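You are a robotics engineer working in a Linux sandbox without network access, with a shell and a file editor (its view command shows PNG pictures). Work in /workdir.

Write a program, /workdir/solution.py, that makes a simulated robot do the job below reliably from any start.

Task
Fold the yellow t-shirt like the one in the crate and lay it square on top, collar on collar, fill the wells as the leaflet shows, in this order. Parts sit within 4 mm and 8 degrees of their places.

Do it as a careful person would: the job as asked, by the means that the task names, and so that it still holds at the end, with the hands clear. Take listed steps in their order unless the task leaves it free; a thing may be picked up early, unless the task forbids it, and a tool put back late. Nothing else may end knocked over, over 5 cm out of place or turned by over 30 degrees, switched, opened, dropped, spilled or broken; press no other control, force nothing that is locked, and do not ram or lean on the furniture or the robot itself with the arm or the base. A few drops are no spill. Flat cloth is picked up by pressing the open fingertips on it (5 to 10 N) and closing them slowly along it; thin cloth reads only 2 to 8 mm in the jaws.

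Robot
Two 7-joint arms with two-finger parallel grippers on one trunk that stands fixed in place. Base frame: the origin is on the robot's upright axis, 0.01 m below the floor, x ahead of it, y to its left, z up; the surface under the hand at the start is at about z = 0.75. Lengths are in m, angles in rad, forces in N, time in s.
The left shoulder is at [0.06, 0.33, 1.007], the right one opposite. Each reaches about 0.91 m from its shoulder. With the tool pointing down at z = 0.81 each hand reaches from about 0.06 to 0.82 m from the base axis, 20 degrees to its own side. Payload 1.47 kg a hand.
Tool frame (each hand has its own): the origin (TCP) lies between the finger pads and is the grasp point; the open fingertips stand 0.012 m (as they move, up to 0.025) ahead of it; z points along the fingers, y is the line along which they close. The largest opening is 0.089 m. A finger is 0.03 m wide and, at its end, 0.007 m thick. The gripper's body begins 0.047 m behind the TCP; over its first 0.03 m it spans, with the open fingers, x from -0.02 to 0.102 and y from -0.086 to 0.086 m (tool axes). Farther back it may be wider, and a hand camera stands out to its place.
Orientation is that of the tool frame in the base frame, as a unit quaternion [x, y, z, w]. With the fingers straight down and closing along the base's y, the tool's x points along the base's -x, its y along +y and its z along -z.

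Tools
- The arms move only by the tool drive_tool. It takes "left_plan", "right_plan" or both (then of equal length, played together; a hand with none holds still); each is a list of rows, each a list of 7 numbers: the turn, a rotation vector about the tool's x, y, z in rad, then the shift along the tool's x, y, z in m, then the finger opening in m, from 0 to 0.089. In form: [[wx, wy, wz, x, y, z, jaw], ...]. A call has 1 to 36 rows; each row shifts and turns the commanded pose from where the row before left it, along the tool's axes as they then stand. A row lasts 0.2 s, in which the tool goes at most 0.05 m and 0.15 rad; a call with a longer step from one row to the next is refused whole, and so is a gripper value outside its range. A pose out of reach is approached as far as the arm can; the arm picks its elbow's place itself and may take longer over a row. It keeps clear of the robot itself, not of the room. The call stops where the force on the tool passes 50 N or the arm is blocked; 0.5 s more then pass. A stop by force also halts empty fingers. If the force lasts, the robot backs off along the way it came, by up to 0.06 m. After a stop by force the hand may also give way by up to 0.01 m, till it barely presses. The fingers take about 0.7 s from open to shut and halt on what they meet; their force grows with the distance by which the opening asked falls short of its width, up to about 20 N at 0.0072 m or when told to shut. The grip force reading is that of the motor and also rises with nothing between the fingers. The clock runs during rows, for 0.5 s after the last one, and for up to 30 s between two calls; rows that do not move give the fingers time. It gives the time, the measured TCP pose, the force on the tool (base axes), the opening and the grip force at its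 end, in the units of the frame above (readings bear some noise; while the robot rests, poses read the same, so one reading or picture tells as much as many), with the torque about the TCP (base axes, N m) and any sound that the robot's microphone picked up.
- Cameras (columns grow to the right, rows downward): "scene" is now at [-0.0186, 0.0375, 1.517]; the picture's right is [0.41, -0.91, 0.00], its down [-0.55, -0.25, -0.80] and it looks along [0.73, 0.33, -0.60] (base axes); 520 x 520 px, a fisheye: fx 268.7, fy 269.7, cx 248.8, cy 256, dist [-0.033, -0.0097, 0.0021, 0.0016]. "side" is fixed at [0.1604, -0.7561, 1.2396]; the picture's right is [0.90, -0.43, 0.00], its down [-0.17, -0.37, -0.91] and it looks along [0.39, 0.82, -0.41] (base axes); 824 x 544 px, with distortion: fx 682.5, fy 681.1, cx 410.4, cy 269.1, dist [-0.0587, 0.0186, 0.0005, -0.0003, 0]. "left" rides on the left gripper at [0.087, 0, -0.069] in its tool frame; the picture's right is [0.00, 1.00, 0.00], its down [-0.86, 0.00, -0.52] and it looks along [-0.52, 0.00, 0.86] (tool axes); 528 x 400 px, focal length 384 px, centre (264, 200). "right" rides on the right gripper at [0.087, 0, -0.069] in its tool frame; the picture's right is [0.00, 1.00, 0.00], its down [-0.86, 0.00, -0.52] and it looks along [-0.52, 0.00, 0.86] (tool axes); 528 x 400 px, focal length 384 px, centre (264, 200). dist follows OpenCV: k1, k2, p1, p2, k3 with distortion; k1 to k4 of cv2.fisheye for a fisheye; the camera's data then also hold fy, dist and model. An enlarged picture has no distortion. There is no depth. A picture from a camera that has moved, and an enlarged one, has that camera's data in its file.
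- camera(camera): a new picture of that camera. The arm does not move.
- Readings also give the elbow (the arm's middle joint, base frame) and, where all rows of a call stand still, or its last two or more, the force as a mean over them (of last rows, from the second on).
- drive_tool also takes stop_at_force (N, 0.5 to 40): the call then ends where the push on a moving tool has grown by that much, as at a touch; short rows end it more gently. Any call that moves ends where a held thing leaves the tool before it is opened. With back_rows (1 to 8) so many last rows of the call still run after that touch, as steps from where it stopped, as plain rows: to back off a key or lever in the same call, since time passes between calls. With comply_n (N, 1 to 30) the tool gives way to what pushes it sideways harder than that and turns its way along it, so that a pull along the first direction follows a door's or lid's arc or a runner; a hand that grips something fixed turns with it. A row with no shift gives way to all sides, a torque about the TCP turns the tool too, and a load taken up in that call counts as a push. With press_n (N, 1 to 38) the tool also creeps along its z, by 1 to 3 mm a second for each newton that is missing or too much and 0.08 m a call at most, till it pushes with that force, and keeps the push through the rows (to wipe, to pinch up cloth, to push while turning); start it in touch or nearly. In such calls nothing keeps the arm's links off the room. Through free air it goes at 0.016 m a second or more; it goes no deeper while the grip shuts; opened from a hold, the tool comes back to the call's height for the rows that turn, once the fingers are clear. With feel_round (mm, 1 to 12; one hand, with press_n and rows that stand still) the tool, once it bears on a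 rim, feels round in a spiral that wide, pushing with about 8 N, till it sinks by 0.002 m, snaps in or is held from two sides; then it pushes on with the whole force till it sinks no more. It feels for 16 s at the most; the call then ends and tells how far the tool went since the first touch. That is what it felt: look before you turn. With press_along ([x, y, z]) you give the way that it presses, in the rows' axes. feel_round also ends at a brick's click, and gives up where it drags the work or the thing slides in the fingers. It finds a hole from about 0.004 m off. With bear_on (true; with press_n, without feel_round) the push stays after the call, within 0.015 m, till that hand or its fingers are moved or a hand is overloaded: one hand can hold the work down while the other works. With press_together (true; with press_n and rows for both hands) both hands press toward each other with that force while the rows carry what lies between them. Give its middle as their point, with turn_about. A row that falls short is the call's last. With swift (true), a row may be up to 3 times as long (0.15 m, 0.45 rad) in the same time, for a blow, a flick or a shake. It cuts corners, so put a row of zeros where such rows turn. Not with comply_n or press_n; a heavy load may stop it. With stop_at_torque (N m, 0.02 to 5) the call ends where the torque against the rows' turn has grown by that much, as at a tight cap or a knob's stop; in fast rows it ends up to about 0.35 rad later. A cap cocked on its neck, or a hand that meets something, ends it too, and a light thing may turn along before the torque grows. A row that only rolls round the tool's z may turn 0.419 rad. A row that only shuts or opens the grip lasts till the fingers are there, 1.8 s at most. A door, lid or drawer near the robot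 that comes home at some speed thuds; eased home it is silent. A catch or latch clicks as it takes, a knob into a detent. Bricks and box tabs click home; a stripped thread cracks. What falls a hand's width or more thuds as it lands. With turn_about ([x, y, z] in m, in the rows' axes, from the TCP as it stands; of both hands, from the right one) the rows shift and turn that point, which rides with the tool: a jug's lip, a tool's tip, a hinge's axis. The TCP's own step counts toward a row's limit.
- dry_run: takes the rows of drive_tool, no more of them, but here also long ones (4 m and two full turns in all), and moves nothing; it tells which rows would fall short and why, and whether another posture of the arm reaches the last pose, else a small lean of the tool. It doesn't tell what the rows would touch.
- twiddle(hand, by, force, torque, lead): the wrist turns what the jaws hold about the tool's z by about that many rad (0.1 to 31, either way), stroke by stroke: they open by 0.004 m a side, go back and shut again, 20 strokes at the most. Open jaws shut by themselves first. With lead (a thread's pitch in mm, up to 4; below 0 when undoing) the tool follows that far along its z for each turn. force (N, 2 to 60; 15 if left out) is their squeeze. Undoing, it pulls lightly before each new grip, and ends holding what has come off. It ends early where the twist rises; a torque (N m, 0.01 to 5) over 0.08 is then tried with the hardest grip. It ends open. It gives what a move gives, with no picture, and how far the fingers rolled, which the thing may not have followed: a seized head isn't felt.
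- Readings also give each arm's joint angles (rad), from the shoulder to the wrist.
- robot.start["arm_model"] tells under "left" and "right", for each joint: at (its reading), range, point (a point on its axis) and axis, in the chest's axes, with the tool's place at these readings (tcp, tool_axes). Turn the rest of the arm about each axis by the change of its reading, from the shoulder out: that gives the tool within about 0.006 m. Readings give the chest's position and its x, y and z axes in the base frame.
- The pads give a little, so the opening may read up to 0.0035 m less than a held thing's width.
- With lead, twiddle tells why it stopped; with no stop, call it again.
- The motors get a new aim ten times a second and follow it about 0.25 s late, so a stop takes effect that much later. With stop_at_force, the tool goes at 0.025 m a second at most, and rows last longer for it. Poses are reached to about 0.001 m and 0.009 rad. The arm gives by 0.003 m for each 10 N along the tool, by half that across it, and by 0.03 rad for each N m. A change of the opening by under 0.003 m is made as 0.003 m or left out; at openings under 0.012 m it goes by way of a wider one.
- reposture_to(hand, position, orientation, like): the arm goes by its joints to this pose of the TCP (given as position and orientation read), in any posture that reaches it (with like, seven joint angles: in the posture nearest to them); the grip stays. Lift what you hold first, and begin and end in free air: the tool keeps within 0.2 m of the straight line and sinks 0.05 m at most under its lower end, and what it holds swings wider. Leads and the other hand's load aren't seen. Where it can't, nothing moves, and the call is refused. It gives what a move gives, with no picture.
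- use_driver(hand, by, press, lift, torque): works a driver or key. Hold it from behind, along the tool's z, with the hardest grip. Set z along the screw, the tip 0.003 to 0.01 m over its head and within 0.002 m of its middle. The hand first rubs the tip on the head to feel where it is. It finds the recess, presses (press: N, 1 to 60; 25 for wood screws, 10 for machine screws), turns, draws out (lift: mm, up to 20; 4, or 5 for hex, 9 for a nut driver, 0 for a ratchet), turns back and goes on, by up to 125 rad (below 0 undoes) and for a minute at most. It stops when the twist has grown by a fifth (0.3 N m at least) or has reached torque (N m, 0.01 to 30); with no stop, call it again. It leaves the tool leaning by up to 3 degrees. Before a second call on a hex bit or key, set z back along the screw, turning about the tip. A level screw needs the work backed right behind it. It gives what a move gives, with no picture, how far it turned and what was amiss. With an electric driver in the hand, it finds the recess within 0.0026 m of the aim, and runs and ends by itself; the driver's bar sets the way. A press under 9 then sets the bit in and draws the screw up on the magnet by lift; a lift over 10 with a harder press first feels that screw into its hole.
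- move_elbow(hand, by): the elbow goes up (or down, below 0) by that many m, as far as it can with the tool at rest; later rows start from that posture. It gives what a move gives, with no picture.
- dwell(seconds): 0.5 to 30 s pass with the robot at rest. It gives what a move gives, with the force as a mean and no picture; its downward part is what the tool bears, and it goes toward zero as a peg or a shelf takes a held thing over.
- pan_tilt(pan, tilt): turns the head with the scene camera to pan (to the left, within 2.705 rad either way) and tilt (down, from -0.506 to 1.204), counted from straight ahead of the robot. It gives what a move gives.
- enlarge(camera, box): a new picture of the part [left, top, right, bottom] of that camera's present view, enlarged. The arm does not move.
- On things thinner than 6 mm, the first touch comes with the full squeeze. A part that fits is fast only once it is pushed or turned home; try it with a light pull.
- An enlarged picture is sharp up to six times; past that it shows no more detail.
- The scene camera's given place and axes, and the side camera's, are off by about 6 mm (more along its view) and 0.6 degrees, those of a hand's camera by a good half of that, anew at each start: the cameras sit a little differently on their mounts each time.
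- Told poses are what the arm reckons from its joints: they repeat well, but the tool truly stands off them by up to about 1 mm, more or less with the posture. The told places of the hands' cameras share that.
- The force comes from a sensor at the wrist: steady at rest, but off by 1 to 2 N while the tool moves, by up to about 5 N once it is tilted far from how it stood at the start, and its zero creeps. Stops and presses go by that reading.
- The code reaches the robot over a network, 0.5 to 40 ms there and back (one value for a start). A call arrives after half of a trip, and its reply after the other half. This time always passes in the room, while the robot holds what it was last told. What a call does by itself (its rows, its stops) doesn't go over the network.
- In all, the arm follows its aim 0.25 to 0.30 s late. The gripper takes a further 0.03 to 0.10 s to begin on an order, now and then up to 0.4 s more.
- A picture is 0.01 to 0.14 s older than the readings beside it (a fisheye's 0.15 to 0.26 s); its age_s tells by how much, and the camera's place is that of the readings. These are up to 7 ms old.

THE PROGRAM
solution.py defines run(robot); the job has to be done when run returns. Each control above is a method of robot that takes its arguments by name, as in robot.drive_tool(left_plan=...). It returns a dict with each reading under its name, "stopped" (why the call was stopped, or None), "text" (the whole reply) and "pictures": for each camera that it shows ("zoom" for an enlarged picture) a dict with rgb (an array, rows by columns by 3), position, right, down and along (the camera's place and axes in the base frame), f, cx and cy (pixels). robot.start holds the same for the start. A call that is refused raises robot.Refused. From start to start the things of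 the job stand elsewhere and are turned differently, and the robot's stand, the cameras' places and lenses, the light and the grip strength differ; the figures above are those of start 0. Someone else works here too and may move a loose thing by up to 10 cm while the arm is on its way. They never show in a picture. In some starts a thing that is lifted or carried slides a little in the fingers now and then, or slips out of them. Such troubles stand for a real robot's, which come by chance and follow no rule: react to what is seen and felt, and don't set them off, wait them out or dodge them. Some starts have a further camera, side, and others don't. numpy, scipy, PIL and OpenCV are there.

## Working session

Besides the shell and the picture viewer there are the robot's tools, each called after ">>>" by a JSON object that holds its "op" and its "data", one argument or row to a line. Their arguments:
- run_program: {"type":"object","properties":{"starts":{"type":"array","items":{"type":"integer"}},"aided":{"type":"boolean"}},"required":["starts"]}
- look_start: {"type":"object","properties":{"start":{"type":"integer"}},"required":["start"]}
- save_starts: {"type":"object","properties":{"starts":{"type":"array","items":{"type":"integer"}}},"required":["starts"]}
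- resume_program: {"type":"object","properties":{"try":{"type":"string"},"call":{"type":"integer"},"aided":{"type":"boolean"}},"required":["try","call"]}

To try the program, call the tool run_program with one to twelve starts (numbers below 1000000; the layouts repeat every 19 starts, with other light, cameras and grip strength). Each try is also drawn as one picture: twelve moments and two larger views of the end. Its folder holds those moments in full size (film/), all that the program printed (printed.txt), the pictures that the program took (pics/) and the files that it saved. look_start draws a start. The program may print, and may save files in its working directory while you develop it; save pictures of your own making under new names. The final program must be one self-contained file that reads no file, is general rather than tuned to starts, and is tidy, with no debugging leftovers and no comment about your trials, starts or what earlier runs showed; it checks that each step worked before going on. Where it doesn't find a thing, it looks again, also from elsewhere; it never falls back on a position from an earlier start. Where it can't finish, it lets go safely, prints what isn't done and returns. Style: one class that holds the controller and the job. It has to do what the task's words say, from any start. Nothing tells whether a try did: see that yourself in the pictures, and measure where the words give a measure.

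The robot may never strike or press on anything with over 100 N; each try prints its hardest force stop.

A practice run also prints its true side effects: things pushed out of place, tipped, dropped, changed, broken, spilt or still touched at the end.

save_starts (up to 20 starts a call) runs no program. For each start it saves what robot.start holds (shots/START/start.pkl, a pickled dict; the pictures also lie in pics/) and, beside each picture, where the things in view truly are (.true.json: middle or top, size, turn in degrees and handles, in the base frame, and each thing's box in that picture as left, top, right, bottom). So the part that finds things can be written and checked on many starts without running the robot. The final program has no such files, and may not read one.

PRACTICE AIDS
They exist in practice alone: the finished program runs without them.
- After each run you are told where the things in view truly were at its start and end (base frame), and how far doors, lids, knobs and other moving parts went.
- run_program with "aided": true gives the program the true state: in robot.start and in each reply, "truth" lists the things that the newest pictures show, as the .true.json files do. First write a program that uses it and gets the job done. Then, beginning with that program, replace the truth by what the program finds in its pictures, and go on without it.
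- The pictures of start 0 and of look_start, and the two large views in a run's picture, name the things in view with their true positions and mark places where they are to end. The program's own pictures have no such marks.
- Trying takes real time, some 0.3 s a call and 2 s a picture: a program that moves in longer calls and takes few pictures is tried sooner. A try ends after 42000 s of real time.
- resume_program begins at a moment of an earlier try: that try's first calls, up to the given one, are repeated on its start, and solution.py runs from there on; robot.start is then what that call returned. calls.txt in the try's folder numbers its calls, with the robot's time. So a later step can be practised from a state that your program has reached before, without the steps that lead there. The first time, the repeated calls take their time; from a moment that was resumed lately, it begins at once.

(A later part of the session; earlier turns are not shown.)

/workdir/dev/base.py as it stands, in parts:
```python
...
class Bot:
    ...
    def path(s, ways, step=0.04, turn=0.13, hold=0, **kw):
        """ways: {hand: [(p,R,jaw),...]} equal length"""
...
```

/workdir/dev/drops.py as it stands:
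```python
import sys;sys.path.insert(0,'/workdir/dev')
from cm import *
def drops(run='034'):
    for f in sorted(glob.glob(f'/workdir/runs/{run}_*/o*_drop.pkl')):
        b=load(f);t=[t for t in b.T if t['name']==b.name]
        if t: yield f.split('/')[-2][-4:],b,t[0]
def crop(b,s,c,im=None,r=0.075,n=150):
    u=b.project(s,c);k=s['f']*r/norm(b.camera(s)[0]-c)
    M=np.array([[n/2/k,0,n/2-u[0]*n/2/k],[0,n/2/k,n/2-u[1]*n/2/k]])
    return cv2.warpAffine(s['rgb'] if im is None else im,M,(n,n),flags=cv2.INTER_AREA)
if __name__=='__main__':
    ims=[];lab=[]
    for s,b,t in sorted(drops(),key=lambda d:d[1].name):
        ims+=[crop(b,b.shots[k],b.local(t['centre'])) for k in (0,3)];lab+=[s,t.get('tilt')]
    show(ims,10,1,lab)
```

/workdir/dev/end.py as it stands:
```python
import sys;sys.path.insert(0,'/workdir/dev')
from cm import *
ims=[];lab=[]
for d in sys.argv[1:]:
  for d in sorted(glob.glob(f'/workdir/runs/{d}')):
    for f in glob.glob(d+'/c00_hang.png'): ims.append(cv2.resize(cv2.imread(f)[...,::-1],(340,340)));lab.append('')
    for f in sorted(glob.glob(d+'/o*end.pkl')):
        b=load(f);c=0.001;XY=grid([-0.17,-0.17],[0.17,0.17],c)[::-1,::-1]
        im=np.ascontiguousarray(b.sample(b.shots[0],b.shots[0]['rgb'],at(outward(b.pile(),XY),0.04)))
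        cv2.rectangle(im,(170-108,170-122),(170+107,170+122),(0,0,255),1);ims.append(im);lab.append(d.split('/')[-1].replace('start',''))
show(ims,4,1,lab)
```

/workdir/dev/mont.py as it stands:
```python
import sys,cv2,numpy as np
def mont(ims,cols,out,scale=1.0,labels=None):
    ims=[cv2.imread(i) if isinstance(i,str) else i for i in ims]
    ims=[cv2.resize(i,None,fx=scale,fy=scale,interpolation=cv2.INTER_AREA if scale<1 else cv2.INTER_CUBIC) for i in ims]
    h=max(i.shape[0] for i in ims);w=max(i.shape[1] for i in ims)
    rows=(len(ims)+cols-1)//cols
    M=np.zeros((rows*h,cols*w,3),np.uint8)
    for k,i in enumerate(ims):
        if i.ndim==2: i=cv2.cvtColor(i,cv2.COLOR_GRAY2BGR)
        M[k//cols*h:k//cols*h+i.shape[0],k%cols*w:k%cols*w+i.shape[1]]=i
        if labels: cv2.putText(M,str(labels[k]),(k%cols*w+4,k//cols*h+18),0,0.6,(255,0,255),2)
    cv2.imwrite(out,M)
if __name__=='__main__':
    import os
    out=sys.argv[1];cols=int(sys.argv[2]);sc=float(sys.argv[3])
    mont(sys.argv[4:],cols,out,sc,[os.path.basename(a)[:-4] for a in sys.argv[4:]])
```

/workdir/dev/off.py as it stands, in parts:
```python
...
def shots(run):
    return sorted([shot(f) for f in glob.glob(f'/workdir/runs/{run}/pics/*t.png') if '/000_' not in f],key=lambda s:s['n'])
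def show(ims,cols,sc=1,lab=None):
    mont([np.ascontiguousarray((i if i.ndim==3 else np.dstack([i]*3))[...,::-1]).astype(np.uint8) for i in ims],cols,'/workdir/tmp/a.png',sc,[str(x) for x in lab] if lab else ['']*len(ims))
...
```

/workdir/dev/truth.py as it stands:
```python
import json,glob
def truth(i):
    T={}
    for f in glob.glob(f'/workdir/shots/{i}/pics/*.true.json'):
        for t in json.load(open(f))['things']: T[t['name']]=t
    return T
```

View /workdir/tmp/a.png

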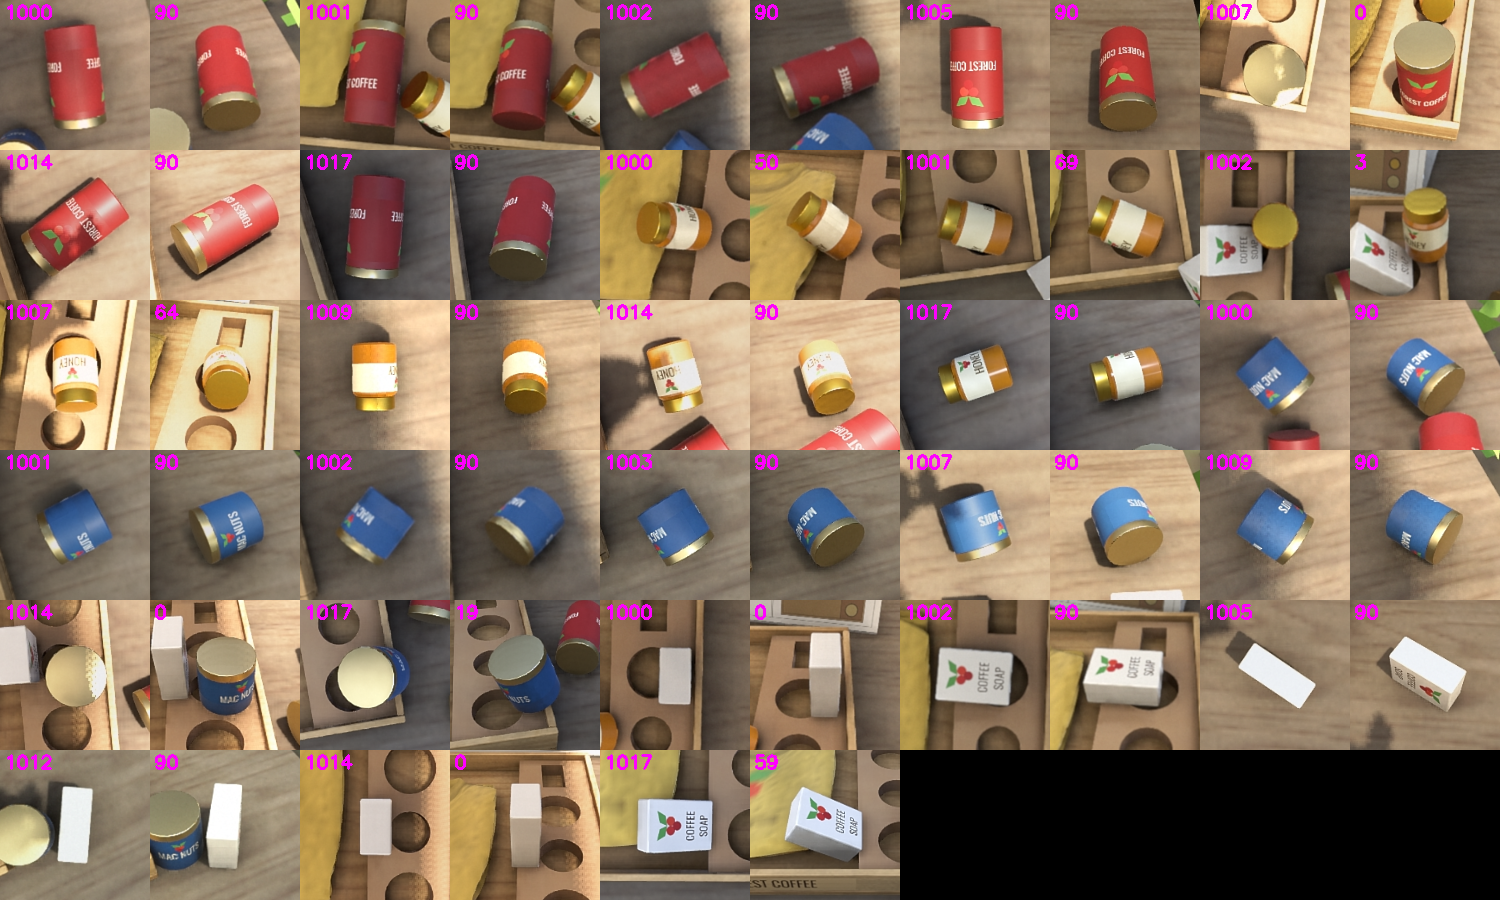

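>>> {"op": "run_program", "data": {
  "starts": [1140,1141,1034,1071,1036,1037,1134,1135,1136,1149,1066,1127],
  "aided": true
}}

```text
start 1140: the program ran to its end; ended at 791 s after 546 calls; force stops 0; side effects: none; picture: runs/035_start1140/film.png
truly, at the start (base frame, m): yellow t-shirt middle [0.575, 0.616, 0.763], its own corners (two of the hem, then the upper outer ends) [[0.525, 0.582, 0.742], [0.542, 0.634, 0.739], [0.591, 0.585, 0.738], [0.545, 0.759, 0.744]], the middle of its top edge [0.607, 0.661, 0.739], 21% lying open; coffee tin middle [0.451, -0.128, 0.784], turned -78.0 degrees; honey jar middle [0.466, 0.19, 0.769], turned 127.0 degrees; nut tin middle [0.476, -0.235, 0.765], turned -69.0 degrees; soap carton middle [0.588, -0.361, 0.772], turned -87.0 degrees; folded yellow t-shirt middle [0.669, 0.007, 0.755], turned -85.0 degrees
truly, at the end (base frame, m): yellow t-shirt middle [0.663, 0.013, 0.781], its own corners (two of the hem, then the upper outer ends) [[0.759, 0.05, 0.772], [0.754, -0.027, 0.791], [0.711, 0.017, 0.784], [0.681, -0.023, 0.782]], the middle of its top edge [0.77, 0.039, 0.783], 27% lying open; coffee tin middle [0.581, -0.181, 0.792], turned -79.0 degrees; honey jar middle [0.653, -0.175, 0.777], turned 97.0 degrees; nut tin middle [0.725, -0.169, 0.773], turned -54.0 degrees; soap carton middle [0.798, -0.161, 0.78], turned 5.0 degrees

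start 1141: the program ran to its end; ended at 1024 s after 718 calls; force stops 0; side effects: none; picture: runs/035_start1141/film.png
truly, at the start (base frame, m): yellow t-shirt middle [0.558, 0.772, 0.774], its own corners (two of the hem, then the upper outer ends) [[0.511, 0.736, 0.753], [0.525, 0.788, 0.749], [0.576, 0.743, 0.749], [0.52, 0.913, 0.755]], the middle of its top edge [0.587, 0.82, 0.749], 20% lying open; coffee tin middle [0.46, 0.071, 0.795], turned -86.0 degrees; honey jar middle [0.518, 0.491, 0.78], turned -10.0 degrees; nut tin middle [0.436, -0.067, 0.776], turned 78.0 degrees; soap carton middle [0.466, 0.167, 0.783], turned -174.0 degrees; gift crate middle [0.66, 0.201, 0.766], turned -85.0 degrees; folded yellow t-shirt middle [0.653, 0.251, 0.766], turned -85.0 degrees
truly, at the end (base frame, m): yellow t-shirt middle [0.646, 0.254, 0.788], its own corners (two of the hem, then the upper outer ends) [[0.76, 0.361, 0.773], [0.776, 0.163, 0.79], [0.675, 0.282, 0.782], [0.688, 0.24, 0.786]], the middle of its top edge [0.747, 0.261, 0.801], 30% lying open; coffee tin middle [0.559, 0.061, 0.803], turned -84.0 degrees; honey jar middle [0.63, 0.067, 0.788], turned -44.0 degrees; nut tin middle [0.702, 0.073, 0.784], turned 129.0 degrees; soap carton middle [0.775, 0.077, 0.791], turned -176.0 degrees

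start 1034: the program ran to its end; ended at 770 s after 541 calls; force stops 0; side effects: none; picture: runs/035_start1034/film.png
truly, at the start (base frame, m): yellow t-shirt middle [0.677, 0.432, 0.761], its own corners (two of the hem, then the upper outer ends) [[0.619, 0.421, 0.741], [0.654, 0.462, 0.737], [0.68, 0.398, 0.736], [0.706, 0.576, 0.742]], the middle of its top edge [0.724, 0.462, 0.737], 20% lying open; coffee tin middle [0.507, -0.034, 0.782], turned 165.0 degrees; honey jar middle [0.474, -0.312, 0.767], turned 176.0 degrees; nut tin middle [0.489, -0.451, 0.763], turned 61.0 degrees; soap carton middle [0.504, -0.11, 0.77], turned -134.0 degrees; folded yellow t-shirt middle [0.704, -0.153, 0.753], turned -92.0 degrees; gift crate middle [0.706, -0.203, 0.753], turned -91.0 degrees
truly, at the end (base frame, m): yellow t-shirt middle [0.671, -0.161, 0.775], its own corners (two of the hem, then the upper outer ends) [[0.766, -0.148, 0.774], [0.76, -0.206, 0.779], [0.709, -0.175, 0.774], [0.703, -0.179, 0.776]], the middle of its top edge [0.79, -0.16, 0.772], 30% lying open; coffee tin middle [0.595, -0.331, 0.79], turned 136.0 degrees; honey jar middle [0.667, -0.333, 0.775], turned 146.0 degrees; nut tin middle [0.74, -0.333, 0.771], turned 76.0 degrees; soap carton middle [0.812, -0.336, 0.778], turned 178.0 degrees

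start 1071: the program ran to its end; ended at 721 s after 487 calls; force stops 0; side effects: none; picture: runs/035_start1071/film.png
truly, at the start (base frame, m): yellow t-shirt middle [0.672, 0.414, 0.776], its own corners (two of the hem, then the upper outer ends) [[0.614, 0.402, 0.755], [0.648, 0.443, 0.751], [0.676, 0.38, 0.751], [0.697, 0.558, 0.757]], the middle of its top edge [0.718, 0.445, 0.751], 20% lying open; coffee tin middle [0.489, -0.328, 0.797], turned -93.0 degrees; honey jar middle [0.54, 0.057, 0.782], turned 136.0 degrees; nut tin middle [0.514, -0.475, 0.778], turned -77.0 degrees; soap carton middle [0.506, -0.25, 0.785], turned 104.0 degrees; gift crate middle [0.719, -0.21, 0.768], turned -88.0 degrees; folded yellow t-shirt middle [0.714, -0.161, 0.768], turned -88.0 degrees
truly, at the end (base frame, m): yellow t-shirt middle [0.702, -0.163, 0.791], its own corners (two of the hem, then the upper outer ends) [[0.796, -0.131, 0.798], [0.801, -0.257, 0.782], [0.757, -0.167, 0.783], [0.738, -0.191, 0.792]], the middle of its top edge [0.815, -0.156, 0.781], 29% lying open; coffee tin middle [0.616, -0.344, 0.805], turned -122.0 degrees; honey jar middle [0.688, -0.342, 0.79], turned 106.0 degrees; nut tin middle [0.76, -0.339, 0.786], turned -62.0 degrees; soap carton middle [0.833, -0.336, 0.793], turned -177.0 degrees

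start 1036: the program ran to its end; ended at 440 s after 313 calls; force stops 0; side effects: none; picture: runs/035_start1036/film.png
truly, at the start (base frame, m): yellow t-shirt middle [0.598, 0.34, 0.776], its own corners (two of the hem, then the upper outer ends) [[0.54, 0.328, 0.755], [0.575, 0.369, 0.751], [0.601, 0.306, 0.751], [0.625, 0.484, 0.757]], the middle of its top edge [0.645, 0.37, 0.751], 20% lying open; coffee tin middle [0.541, 0.022, 0.797], turned 136.0 degrees; honey jar middle [0.464, -0.098, 0.782], turned 161.0 degrees; nut tin middle [0.53, -0.49, 0.778], turned -131.0 degrees; soap carton middle [0.524, -0.183, 0.785], turned 22.0 degrees; folded yellow t-shirt middle [0.722, -0.176, 0.768], turned -88.0 degrees; gift crate middle [0.727, -0.225, 0.768], turned -87.0 degrees
truly, at the end (base frame, m): yellow t-shirt middle [0.607, 0.259, 0.765], its own corners (two of the hem, then the upper outer ends) [[0.688, 0.276, 0.756], [0.695, 0.258, 0.765], [0.581, 0.317, 0.769], [0.613, 0.241, 0.759]], the middle of its top edge [0.679, 0.254, 0.783], 23% lying open; coffee tin middle [0.509, -0.363, 0.797], turned 106.0 degrees; honey jar middle [0.496, -0.273, 0.782], turned 146.0 degrees; nut tin middle [0.53, -0.49, 0.778], turned -131.0 degrees; soap carton middle [0.524, -0.183, 0.785], turned 22.0 degrees

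start 1037: the program ran to its end; ended at 601 s after 429 calls; force stops 0; side effects: none; picture: runs/035_start1037/film.png
truly, at the start (base frame, m): yellow t-shirt middle [0.705, 0.412, 0.764], its own corners (two of the hem, then the upper outer ends) [[0.645, 0.411, 0.743], [0.687, 0.445, 0.739], [0.702, 0.378, 0.739], [0.758, 0.549, 0.745]], the middle of its top edge [0.757, 0.433, 0.739], 20% lying open; coffee tin middle [0.44, -0.295, 0.785], turned 148.0 degrees; honey jar middle [0.51, 0.01, 0.77], turned 116.0 degrees; nut tin middle [0.447, -0.385, 0.766], turned 163.0 degrees; soap carton middle [0.498, -0.098, 0.773], turned 44.0 degrees; folded yellow t-shirt middle [0.703, -0.184, 0.756], turned -94.0 degrees; gift crate middle [0.703, -0.234, 0.756], turned -94.0 degrees
truly, at the end (base frame, m): yellow t-shirt middle [0.638, 0.283, 0.75], its own corners (two of the hem, then the upper outer ends) [[0.698, 0.304, 0.746], [0.68, 0.266, 0.746], [0.662, 0.315, 0.754], [0.659, 0.242, 0.751]], the middle of its top edge [0.766, 0.293, 0.739], 30% lying open; coffee tin middle [0.44, -0.295, 0.785], turned 148.0 degrees; honey jar middle [0.487, -0.227, 0.77], turned 86.0 degrees; nut tin middle [0.447, -0.385, 0.766], turned 163.0 degrees; soap carton middle [0.483, -0.145, 0.773], turned -4.0 degrees

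start 1134: the program ran to its end; ended at 968 s after 639 calls; force stops 0; side effects: none; picture: runs/035_start1134/film.png
truly, at the start (base frame, m): yellow t-shirt middle [0.77, 0.308, 0.771], its own corners (two of the hem, then the upper outer ends) [[0.71, 0.304, 0.751], [0.75, 0.34, 0.747], [0.768, 0.273, 0.746], [0.814, 0.447, 0.752]], the middle of its top edge [0.82, 0.332, 0.747], 21% lying open; coffee tin middle [0.565, -0.256, 0.793], turned -179.0 degrees; honey jar middle [0.544, -0.14, 0.778], turned -75.0 degrees; nut tin middle [0.51, -0.395, 0.773], turned -109.0 degrees; soap carton middle [0.561, -0.034, 0.78], turned 100.0 degrees
truly, at the end (base frame, m): yellow t-shirt middle [0.736, -0.234, 0.784], its own corners (two of the hem, then the upper outer ends) [[0.83, -0.236, 0.78], [0.858, -0.33, 0.789], [0.777, -0.216, 0.779], [0.742, -0.276, 0.783]], the middle of its top edge [0.851, -0.24, 0.781], 28% lying open; coffee tin middle [0.647, -0.404, 0.801], turned 171.0 degrees; honey jar middle [0.717, -0.41, 0.786], turned -105.0 degrees; nut tin middle [0.79, -0.415, 0.781], turned -109.0 degrees; soap carton middle [0.863, -0.422, 0.788], turned -4.0 degrees

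start 1135: the program ran to its end; ended at 852 s after 587 calls; force stops 0; side effects: none; picture: runs/035_start1135/film.png
truly, at the start (base frame, m): yellow t-shirt middle [0.624, 0.377, 0.757], its own corners (two of the hem, then the upper outer ends) [[0.581, 0.337, 0.737], [0.589, 0.39, 0.733], [0.645, 0.349, 0.732], [0.572, 0.514, 0.738]], the middle of its top edge [0.648, 0.427, 0.733], 20% lying open; coffee tin middle [0.472, -0.267, 0.779], turned 8.0 degrees; honey jar middle [0.559, 0.149, 0.764], turned 93.0 degrees; nut tin middle [0.564, -0.444, 0.759], turned 86.0 degrees; soap carton middle [0.476, -0.149, 0.766], turned 85.0 degrees; folded yellow t-shirt middle [0.709, -0.148, 0.749], turned -93.0 degrees; gift crate middle [0.71, -0.198, 0.749], turned -92.0 degrees
truly, at the end (base frame, m): yellow t-shirt middle [0.694, -0.147, 0.77], its own corners (two of the hem, then the upper outer ends) [[0.797, -0.115, 0.768], [0.81, -0.212, 0.772], [0.735, -0.104, 0.769], [0.721, -0.184, 0.769]], the middle of its top edge [0.806, -0.157, 0.77], 29% lying open; coffee tin middle [0.597, -0.323, 0.787], turned -6.0 degrees; honey jar middle [0.671, -0.326, 0.772], turned 49.0 degrees; nut tin middle [0.737, -0.338, 0.777], turned 52.0 degrees; soap carton middle [0.813, -0.331, 0.774], turned -2.0 degrees

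start 1136: the program ran to its end; ended at 736 s after 497 calls; force stops 0; side effects: none; picture: runs/035_start1136/film.png
truly, at the start (base frame, m): yellow t-shirt middle [0.639, 0.482, 0.765], its own corners (two of the hem, then the upper outer ends) [[0.589, 0.449, 0.745], [0.607, 0.5, 0.741], [0.655, 0.451, 0.74], [0.612, 0.625, 0.746]], the middle of its top edge [0.672, 0.527, 0.741], 20% lying open; coffee tin middle [0.524, -0.252, 0.787], turned -132.0 degrees; honey jar middle [0.527, -0.062, 0.772], turned 51.0 degrees; nut tin middle [0.542, -0.396, 0.767], turned 108.0 degrees; soap carton middle [0.551, -0.134, 0.774], turned -106.0 degrees; folded yellow t-shirt middle [0.741, -0.117, 0.757], turned -84.0 degrees; gift crate middle [0.75, -0.166, 0.757], turned -84.0 degrees
truly, at the end (base frame, m): yellow t-shirt middle [0.731, -0.113, 0.78], its own corners (two of the hem, then the upper outer ends) [[0.816, -0.103, 0.784], [0.847, -0.162, 0.785], [0.775, -0.092, 0.776], [0.751, -0.156, 0.777]], the middle of its top edge [0.846, -0.083, 0.772], 29% lying open; coffee tin middle [0.656, -0.307, 0.795], turned -131.0 degrees; honey jar middle [0.728, -0.298, 0.78], turned -8.0 degrees; nut tin middle [0.801, -0.291, 0.775], turned 123.0 degrees; soap carton middle [0.872, -0.283, 0.782], turned -173.0 degrees

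start 1149: the program ran to its end; ended at 856 s after 592 calls; force stops 0; side effects: none; picture: runs/035_start1149/film.png
truly, at the start (base frame, m): yellow t-shirt middle [0.637, 0.626, 0.757], its own corners (two of the hem, then the upper outer ends) [[0.583, 0.601, 0.736], [0.608, 0.649, 0.732], [0.648, 0.593, 0.732], [0.632, 0.772, 0.738]], the middle of its top edge [0.676, 0.665, 0.732], 21% lying open; coffee tin middle [0.424, -0.133, 0.778], turned 98.0 degrees; honey jar middle [0.449, 0.153, 0.763], turned 46.0 degrees; nut tin middle [0.531, -0.368, 0.758], turned -81.0 degrees; soap carton middle [0.481, 0.053, 0.765], turned 53.0 degrees; folded yellow t-shirt middle [0.679, -0.022, 0.749], turned -93.0 degrees; gift crate middle [0.679, -0.071, 0.748], turned -93.0 degrees
truly, at the end (base frame, m): yellow t-shirt middle [0.668, -0.027, 0.773], its own corners (two of the hem, then the upper outer ends) [[0.786, 0.033, 0.771], [0.767, -0.089, 0.771], [0.716, -0.013, 0.771], [0.711, -0.048, 0.782]], the middle of its top edge [0.775, -0.025, 0.767], 28% lying open; coffee tin middle [0.562, -0.197, 0.786], turned 82.0 degrees; honey jar middle [0.634, -0.202, 0.771], turned 0.0 degrees; nut tin middle [0.706, -0.205, 0.766], turned -67.0 degrees; soap carton middle [0.777, -0.21, 0.773], turned -3.0 degrees

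start 1066: the program ran to its end; ended at 440 s after 393 calls; force stops 0; side effects: none; picture: runs/035_start1066/film.png
truly, at the start (base frame, m): yellow t-shirt middle [0.602, 0.454, 0.758], its own corners (two of the hem, then the upper outer ends) [[0.548, 0.428, 0.737], [0.572, 0.476, 0.733], [0.614, 0.421, 0.733], [0.592, 0.599, 0.739]], the middle of its top edge [0.64, 0.494, 0.733], 20% lying open; coffee tin middle [0.542, -0.254, 0.779], turned 74.0 degrees; honey jar middle [0.542, 0.045, 0.764], turned -117.0 degrees; nut tin middle [0.546, -0.369, 0.76], turned -167.0 degrees; soap carton middle [0.532, -0.102, 0.767], turned -70.0 degrees
truly, at the end (base frame, m): yellow t-shirt middle [0.602, 0.454, 0.758], its own corners (two of the hem, then the upper outer ends) [[0.548, 0.428, 0.737], [0.572, 0.476, 0.733], [0.614, 0.421, 0.733], [0.592, 0.599, 0.739]], the middle of its top edge [0.64, 0.494, 0.733], 20% lying open; coffee tin middle [0.542, -0.254, 0.779], turned 74.0 degrees; honey jar middle [0.542, 0.045, 0.764], turned -117.0 degrees; nut tin middle [0.546, -0.369, 0.76], turned -167.0 degrees; soap carton middle [0.532, -0.102, 0.767], turned -70.0 degrees

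start 1127: the program ran to its end; ended at 861 s after 576 calls; force stops 0; side effects: none; picture: runs/035_start1127/film.png
truly, at the start (base frame, m): yellow t-shirt middle [0.707, 0.258, 0.771], its own corners (two of the hem, then the upper outer ends) [[0.65, 0.239, 0.75], [0.679, 0.284, 0.747], [0.714, 0.224, 0.746], [0.714, 0.404, 0.752]], the middle of its top edge [0.749, 0.294, 0.747], 20% lying open; coffee tin middle [0.548, -0.483, 0.792], turned -23.0 degrees; honey jar middle [0.667, -0.151, 0.777], turned -42.0 degrees; nut tin middle [0.555, -0.688, 0.773], turned 153.0 degrees; soap carton middle [0.566, -0.401, 0.78], turned -131.0 degrees; folded yellow t-shirt middle [0.769, -0.394, 0.763], turned -92.0 degrees; gift crate middle [0.771, -0.444, 0.763], turned -92.0 degrees
truly, at the end (base frame, m): yellow t-shirt middle [0.733, -0.397, 0.785], its own corners (two of the hem, then the upper outer ends) [[0.791, -0.404, 0.796], [0.821, -0.474, 0.789], [0.791, -0.411, 0.778], [0.749, -0.44, 0.791]], the middle of its top edge [0.852, -0.401, 0.78], 28% lying open; coffee tin middle [0.656, -0.568, 0.8], turned 6.0 degrees; honey jar middle [0.728, -0.571, 0.785], turned -73.0 degrees; nut tin middle [0.801, -0.574, 0.781], turned 172.0 degrees; soap carton middle [0.875, -0.577, 0.788], turned 178.0 degrees
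```

```bash
cd /workdir; for d in runs/035_*; do echo == ${d: -4} $(head -1 $d/log.txt | sed "s/[a-z':{}]//g" | cut -c4-44); grep -E -A1 "Trying|Stopped" $d/log.txt | grep -E "Trying|Stopped" | cut -c1-120;  grep -E "STRIP|PACKET|OVER|BOXTRUE" $d/log.txt | cut -d' ' -f2- | tr '\n' ' ' | tr -s ' '; echo; done; python dev/end.py '035_*'
```

```text
== 1034 0, 0.022, (-0.315, -0.012), 0.035,
STRIP 0.4524 0.1966 PACKET [0.185 0.307 0. ] [0.242 0.214] 0.9575 OVER [-0.01 0.0045 0.022 0.0205] BOXTRUE [[78, 106], [-131, 111], [-142, -111], [70, -123], [86, -5]] 
== 1036 0, 0.017, (-0.315, -0.012), 0.028,
Stopped: the shirt is out of reach
STRIP 0.4568 0.2039 PACKET [0.1901 0.3066 0.11 ] [0.2173 0.2084] 0.9291 
== 1037 1, 0.022, (-0.315, -0.012), 0.028,
Stopped: the shirt is out of reach
STRIP 0.4637 0.2068 PACKET [0.1971 0.326 0.11 ] [0.2445 0.235 ] 0.929 
== 1066 0, 0.017, (-0.305, -0.022), 0.035,
Trying again: the soap carton is nowhere in sight
Trying again: the nut tin is nowhere in sight
Trying again: the nut tin is nowhere in sight
Trying again: the soap carton is nowhere in sight
Trying again: the soap carton is nowhere in sight
Stopped: the nut tin is nowhere in sight

== 1071 1, 0.012, (-0.315, -0.012), 0.035,
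STRIP 0.4599 0.1992 PACKET [0.1893 0.3155 0.06 ] [0.2356 0.2145] 0.9654 OVER [-0.002 0.0085 0.008 0.0205] BOXTRUE [[100, 105], [-116, 108], [-124, -99], [80, -123], [102, 0]] 
== 1127 1, 0.022, (-0.305, -0.022), 0.035,
STRIP 0.451 0.2009 PACKET [ 0.1898 0.4365 -0.06 ] [0.2444 0.2055] 0.9721 OVER [-0.01 0.0045 0.024 0.0165] BOXTRUE [[79, 90], [-138, 110], [-141, -101], [66, -127], [85, -5]] 
== 1134 0, 0.012, (-0.305, -0.022), 0.035,
Trying again: the fingers do not get round the coffee tin
STRIP 0.4471 0.2069 PACKET [0.1855 0.2643 0.09 ] [0.2251 0.2171] 0.925 OVER [-0.01 0.0105 0.02 0.0125] BOXTRUE [[97, -112], [81, 96], [-129, 113], [-135, -103], [87, -2]] 
== 1135 1, 0.017, (-0.305, -0.022), 0.035,
Trying again: the soap carton does not go into its well
STRIP 0.464 0.2035 PACKET [0.1986 0.2804 0.06 ] [0.2324 0.2167] 0.9275 OVER [0.004 0.0065 0.008 0.0105] BOXTRUE [[106, -113], [108, 101], [-115, 110], [-119, -105], [96, -7]] 
== 1136 0, 0.022, (-0.305, -0.022), 0.028,
STRIP 0.4603 0.1967 PACKET [0.1941 0.2806 0.04 ] [0.2396 0.2179] 0.9263 OVER [0. 0.0125 0.008 0.0085] BOXTRUE [[100, -106], [99, 111], [-122, 112], [-103, -111], [107, 21]] 
== 1140 0, 0.012, (-0.315, -0.012), 0.028,
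Trying again: the fingers do not get round the nut tin
STRIP 0.4575 0.202 PACKET [0.2081 0.1845 0.18 ] [0.2268 0.2128] 0.9544 OVER [-0.006 0.0105 -0. 0.0065] BOXTRUE [[98, -103], [95, 109], [-113, 116], [-110, -90], [104, 22]] 
== 1141 1, 0.017, (-0.315, -0.012), 0.028,
Trying again: stopped in row 5 (right hand): the held thing left the tool; the commanded pose is now the measured one
Trying again: stopped in row 7 (left hand): the held thing left the tool; the commanded pose is now the measured one
Trying again: stopped in row 9 (left hand): the held thing left the tool; the commanded pose is now the measured one
STRIP 0.4542 0.1996 PACKET [ 0.1956 -0.0574 0.14 ] [0.2233 0.2206] 0.9661 OVER [ 0.002 0.0165 -0.002 0.0205] BOXTRUE [[114, -122], [124, 111], [-107, 112], [-113, -97], [98, 4]] 
== 1149 1, 0.012, (-0.305, -0.022), 0.028,
STRIP 0.4635 0.1906 PACKET [0.1922 0.1993 0.05 ] [0.2385 0.1994] 0.9654 OVER [-0.006 0.0045 0.004 0.0185] BOXTRUE [[97, -117], [108, 104], [-120, 94], [-112, -104], [100, 3]] 
```

View /workdir/tmp/a.png

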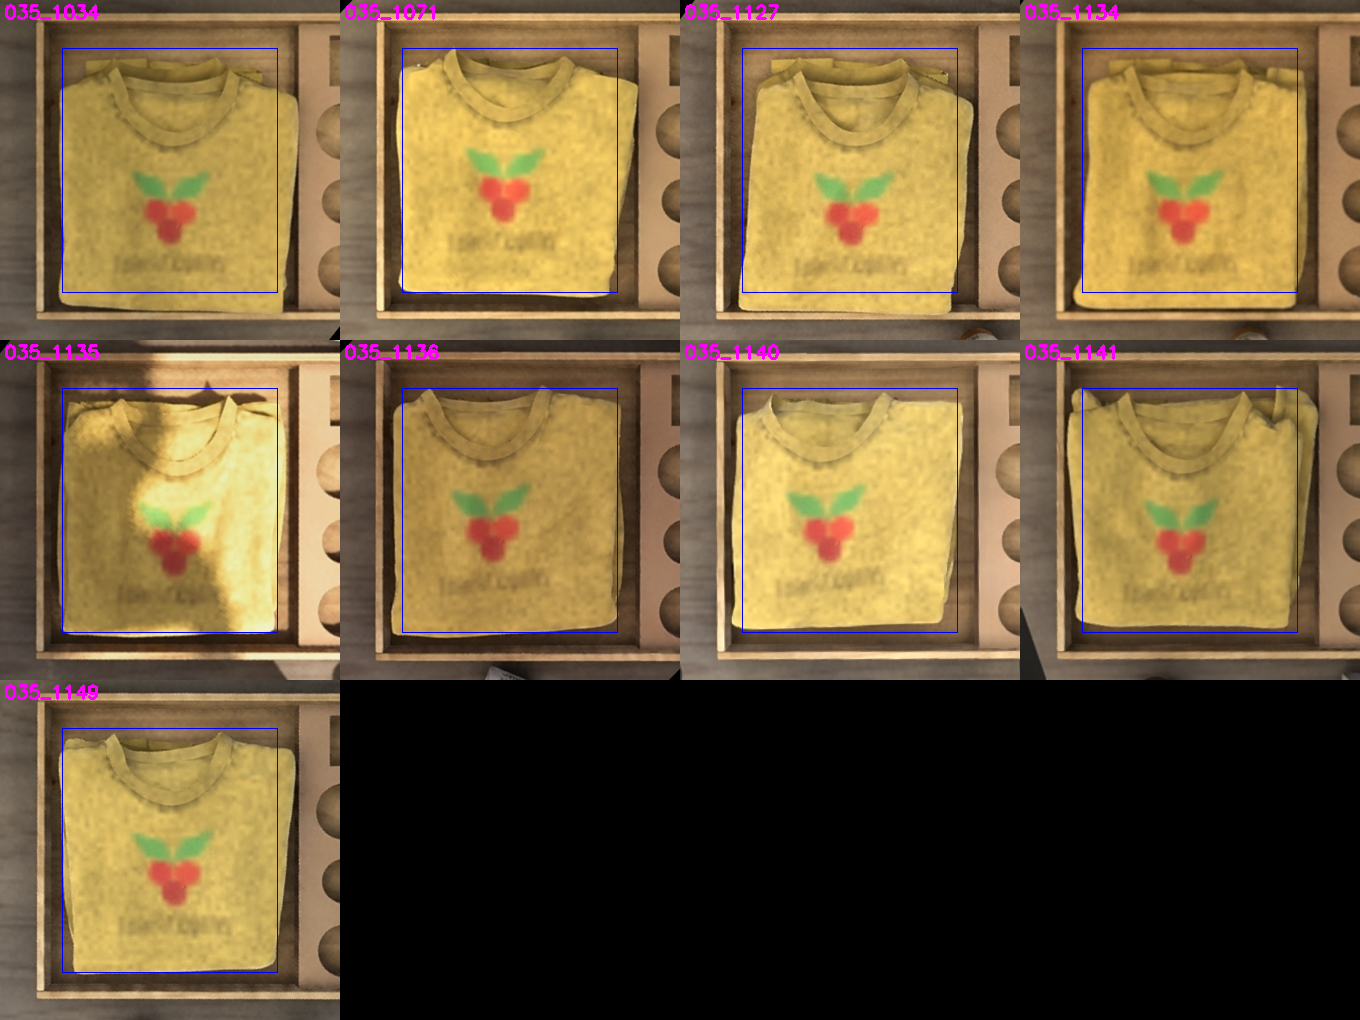

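```bash
cd /workdir
for s in 1036 1037; do tail -7 runs/035_start$s/log.txt | cut -c1-200; done; echo; grep -n -A46 "sits honey" runs/035_start1135/log.txt | cut -c1-150 | cut -d' ' -f2-; python dev/cm.py 035 1036,1037,1135,1140 obs:-4:-3:-2:-1,mid:0 5 0.002 -0.02,0.02,0.52,0.52
```

```text
[419] lead [([-0.0, -0.0, 0.0], 0.0047, [-0.0, 0.7, 0.0, 1.6, -0.0, 0.9, 1.7]), ([-0.0, 0.0, 0.0], 0.0061, [0.7, 1.1, -0.0, 1.0, 0.0, 0.6, 2.1])]
[436] TRUE obs 31min [[269, 320, 6], [275, 302, 15], [164, 366, 19], [192, 289, 9], [259, 299, 33]] 0.23 top 0.0575
[436] PACKET [0.1901 0.3066 0.11  ] [0.2173 0.2084] 0.9291
   AT [('work', 1359), ('work', 1315), ('persist', 1248), ('pack_shirt', 1292), ('fold_in_half', 1188), ('pinch_abreast', 1169), ('pinch', 989), ('level_way', 974)]
[436] TRUE trouble 31min [[269, 320, 6], [275, 302, 15], [164, 366, 19], [192, 289, 9], [259, 299, 33]] 0.23 top 0.0575
Stopped: the shirt is out of reach
Not packed: shirt, coffee tin, honey jar, nut tin, soap carton
[577] lead [([-0.001, 0.0, 0.001], 0.0048, [-0.1, 0.8, -0.0, 1.4, 0.0, 1.0, 1.5]), ([0.0, -0.001, 0.0], 0.0041, [0.7, 1.2, -0.0, 1.0, 0.1, 0.4, 2.2])]
[595] TRUE obs 46min [[247, 352, 10], [231, 313, 10], [210, 361, 18], [212, 288, 15], [315, 345, 3]] 0.3 top 0.0357
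[595] PACKET [0.1971 0.326  0.11  ] [0.2445 0.235 ] 0.929
   AT [('work', 1359), ('work', 1315), ('persist', 1248), ('pack_shirt', 1292), ('fold_in_half', 1188), ('pinch_abreast', 1169), ('pinch', 989), ('level_way', 974)]
[595] TRUE trouble 46min [[247, 352, 10], [231, 313, 10], [210, 361, 18], [212, 288, 15], [315, 345, 3]] 0.3 top 0.0357
Stopped: the shirt is out of reach
Not packed: shirt, coffee tin, honey jar, nut tin, soap carton

sits honey jar [ 0.0007  0.0005 -0.0034]
well nut tin [-0.0001  0.0003  0.    ] 0.7352
top nut tin 0.6545
top nut tin 0.6684
grip nut tin right 6.0214 0.0 [ 0.0013 -0.001   0.    ] 0.0552 18.1
seated [0. 0.] 0.0079 [0.1, -0.1, 3.1]
top nut tin 0.5785
sits nut tin [ 0.001   0.0003 -0.0034]
well soap carton [-0.0005  0.      0.    ] 0.7535
top soap carton 0.7574
top soap carton 0.6028
grip soap carton right 1.5143 0.3 [-0.      0.0019  0.0286] 0.0279 16.5
seated [0. 0.] 0.0197 [0.5, -0.4, 0.0]
rim [0. 0.] 0.0197 [0.5, -0.4, 0.0] [ 0.0423 -0.0584  0.03  ]
seated [-0.0007 -0.0012] 0.0195 [0.5, -0.1, 0.5]
rim [-0.0007 -0.0012] 0.0195 [0.5, -0.1, 0.5] [-0.0128  0.0696  0.    ]
seated [ 0.0007 -0.0012] 0.0199 [0.5, 0.1, 0.0]
rim [ 0.0007 -0.0012] 0.0199 [0.5, 0.1, 0.0] [0.0184 0.0408 0.    ]
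rim [ 0.0024 -0.0014] 0.0279 [-0.1, 0.0, -1.6] [-0.0276 -0.0611 -0.05  ]
rim [0.0014 0.    ] 0.0308 [-1.6, -0.5, -0.6] [-0.0364 -0.0915 -0.01  ]
rim [-0.0007  0.0012] 0.0356 [0.1, -2.6, -1.6] [ 0.0807 -0.0168  0.    ]
rim [-0.0014 -0.    ] 0.0373 [0.9, -0.1, 0.5] [-0.0323  0.0588  0.    ]
rim [0.0007 0.0012] 0.0378 [0.9, -0.5, -0.1] [ 0.0519 -0.048   0.01  ]
rim [-0.0028 -0.    ] 0.0378 [0.6, -0.2, 0.4] [-0.06   -0.0024 -0.01  ]
rim [-0.0024  0.0014] 0.0374 [0.7, -0.4, 0.5] [-0.0396 -0.0116 -0.01  ]
rim [-0.0032  0.0027] 0.0379 [1.1, -0.4, 0.3] [ 0.0339 -0.0987  0.    ]
rim [-0.004   0.0014] 0.0373 [0.6, -0.8, 0.1] [ 0.0507 -0.018   0.01  ]
rim [-0.0042 -0.    ] 0.0375 [0.7, -0.3, 0.8] [-0.0723  0.0572 -0.01  ]
rim [-0.0014  0.0024] 0.0378 [1.0, -0.2, -0.1] [ 0.0204 -0.0092 -0.01  ]
again: the soap carton does not go into its well
  AT [('persist', 1248), ('fill', 1304), ('move_part', 767)]
TRUE trouble 45min [[368, -100, 36], [385, -197, 40], [305, -92, 37], [295, -172, 37], [378, -142, 38]] 0.29 top 0.0585
well soap carton [-0.0004  0.0005  0.    ] 0.7659
top soap carton 0.7616
top soap carton 0.6103
grip soap carton right 1.5143 0.3 [-0.      0.0012  0.    ] 0.0279 17.1
seated [0. 0.] 0.0111 [0.7, 0.2, 0.1]
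top soap carton 0.6701
sits soap carton [-0.0013  0.0005 -0.004 ]
crate is packed.
```

View /workdir/tmp/a.png

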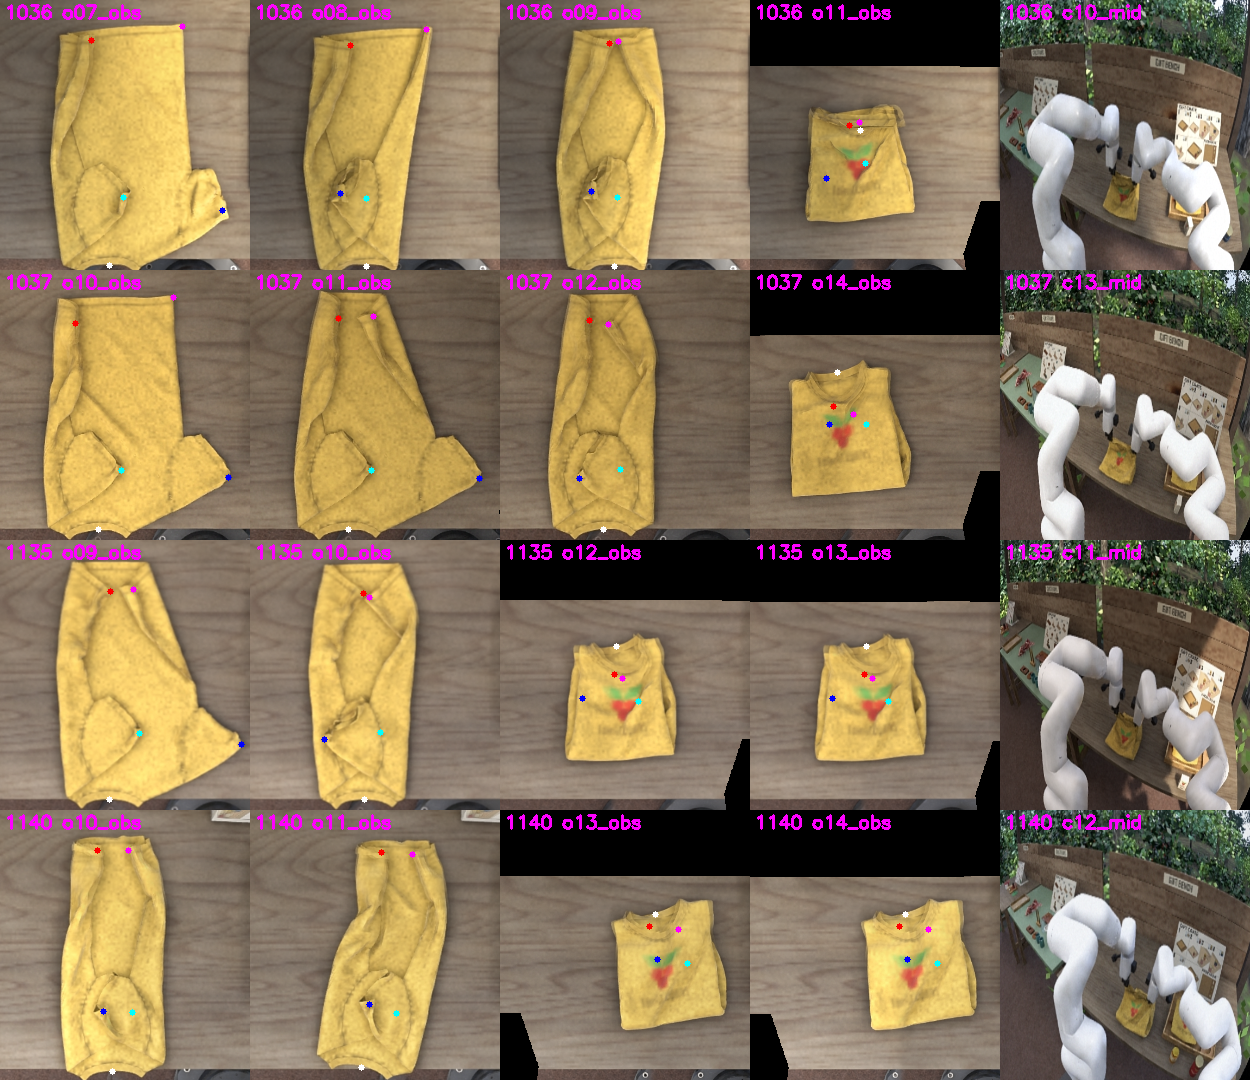

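```bash
cd /workdir && ls runs/035_start1135/pics/*.png | tail -32 | xargs -n1 basename | tr '\n' ' '; python - <<'E'
import sys;sys.path.insert(0,'dev')
from off import *
S=shots('035_start1135');T=shots('035_start1066')
print([s['n'] for s in T[:34]])
A=[S[i] for i in (-25,-24,-20,-19,-18,-17,-16,-13,-7,-2,-1)]+T[15:20]
show([s['rgb'] for s in A],4,0.7,[s['n'] for s in A])
E
```

```text
427_right.png 431_right.png 435_right.png 439_right.png 443_right.png 457_right.png 461_right.png 466_right.png 470_right.png 474_right.png 478_right.png 481_right.png 495_right.png 498_right.png 502_right.png 506_right.png 511_right.png 515_right.png 518_right.png 575_scene.png 583_right.png 587_right.png 590_right.png 593_right.png 597_left.png 602_right.png 606_right.png 611_right.png 615_right.png 618_right.png 631_right.png 634_right.png [5, 11, 16, 20, 25, 30, 34, 42, 47, 51, 56, 61, 65, 73, 78, 81, 85, 89, 95, 100, 106, 109, 112, 117, 120, 123, 128, 137, 141, 145, 148, 152, 158, 162]
```

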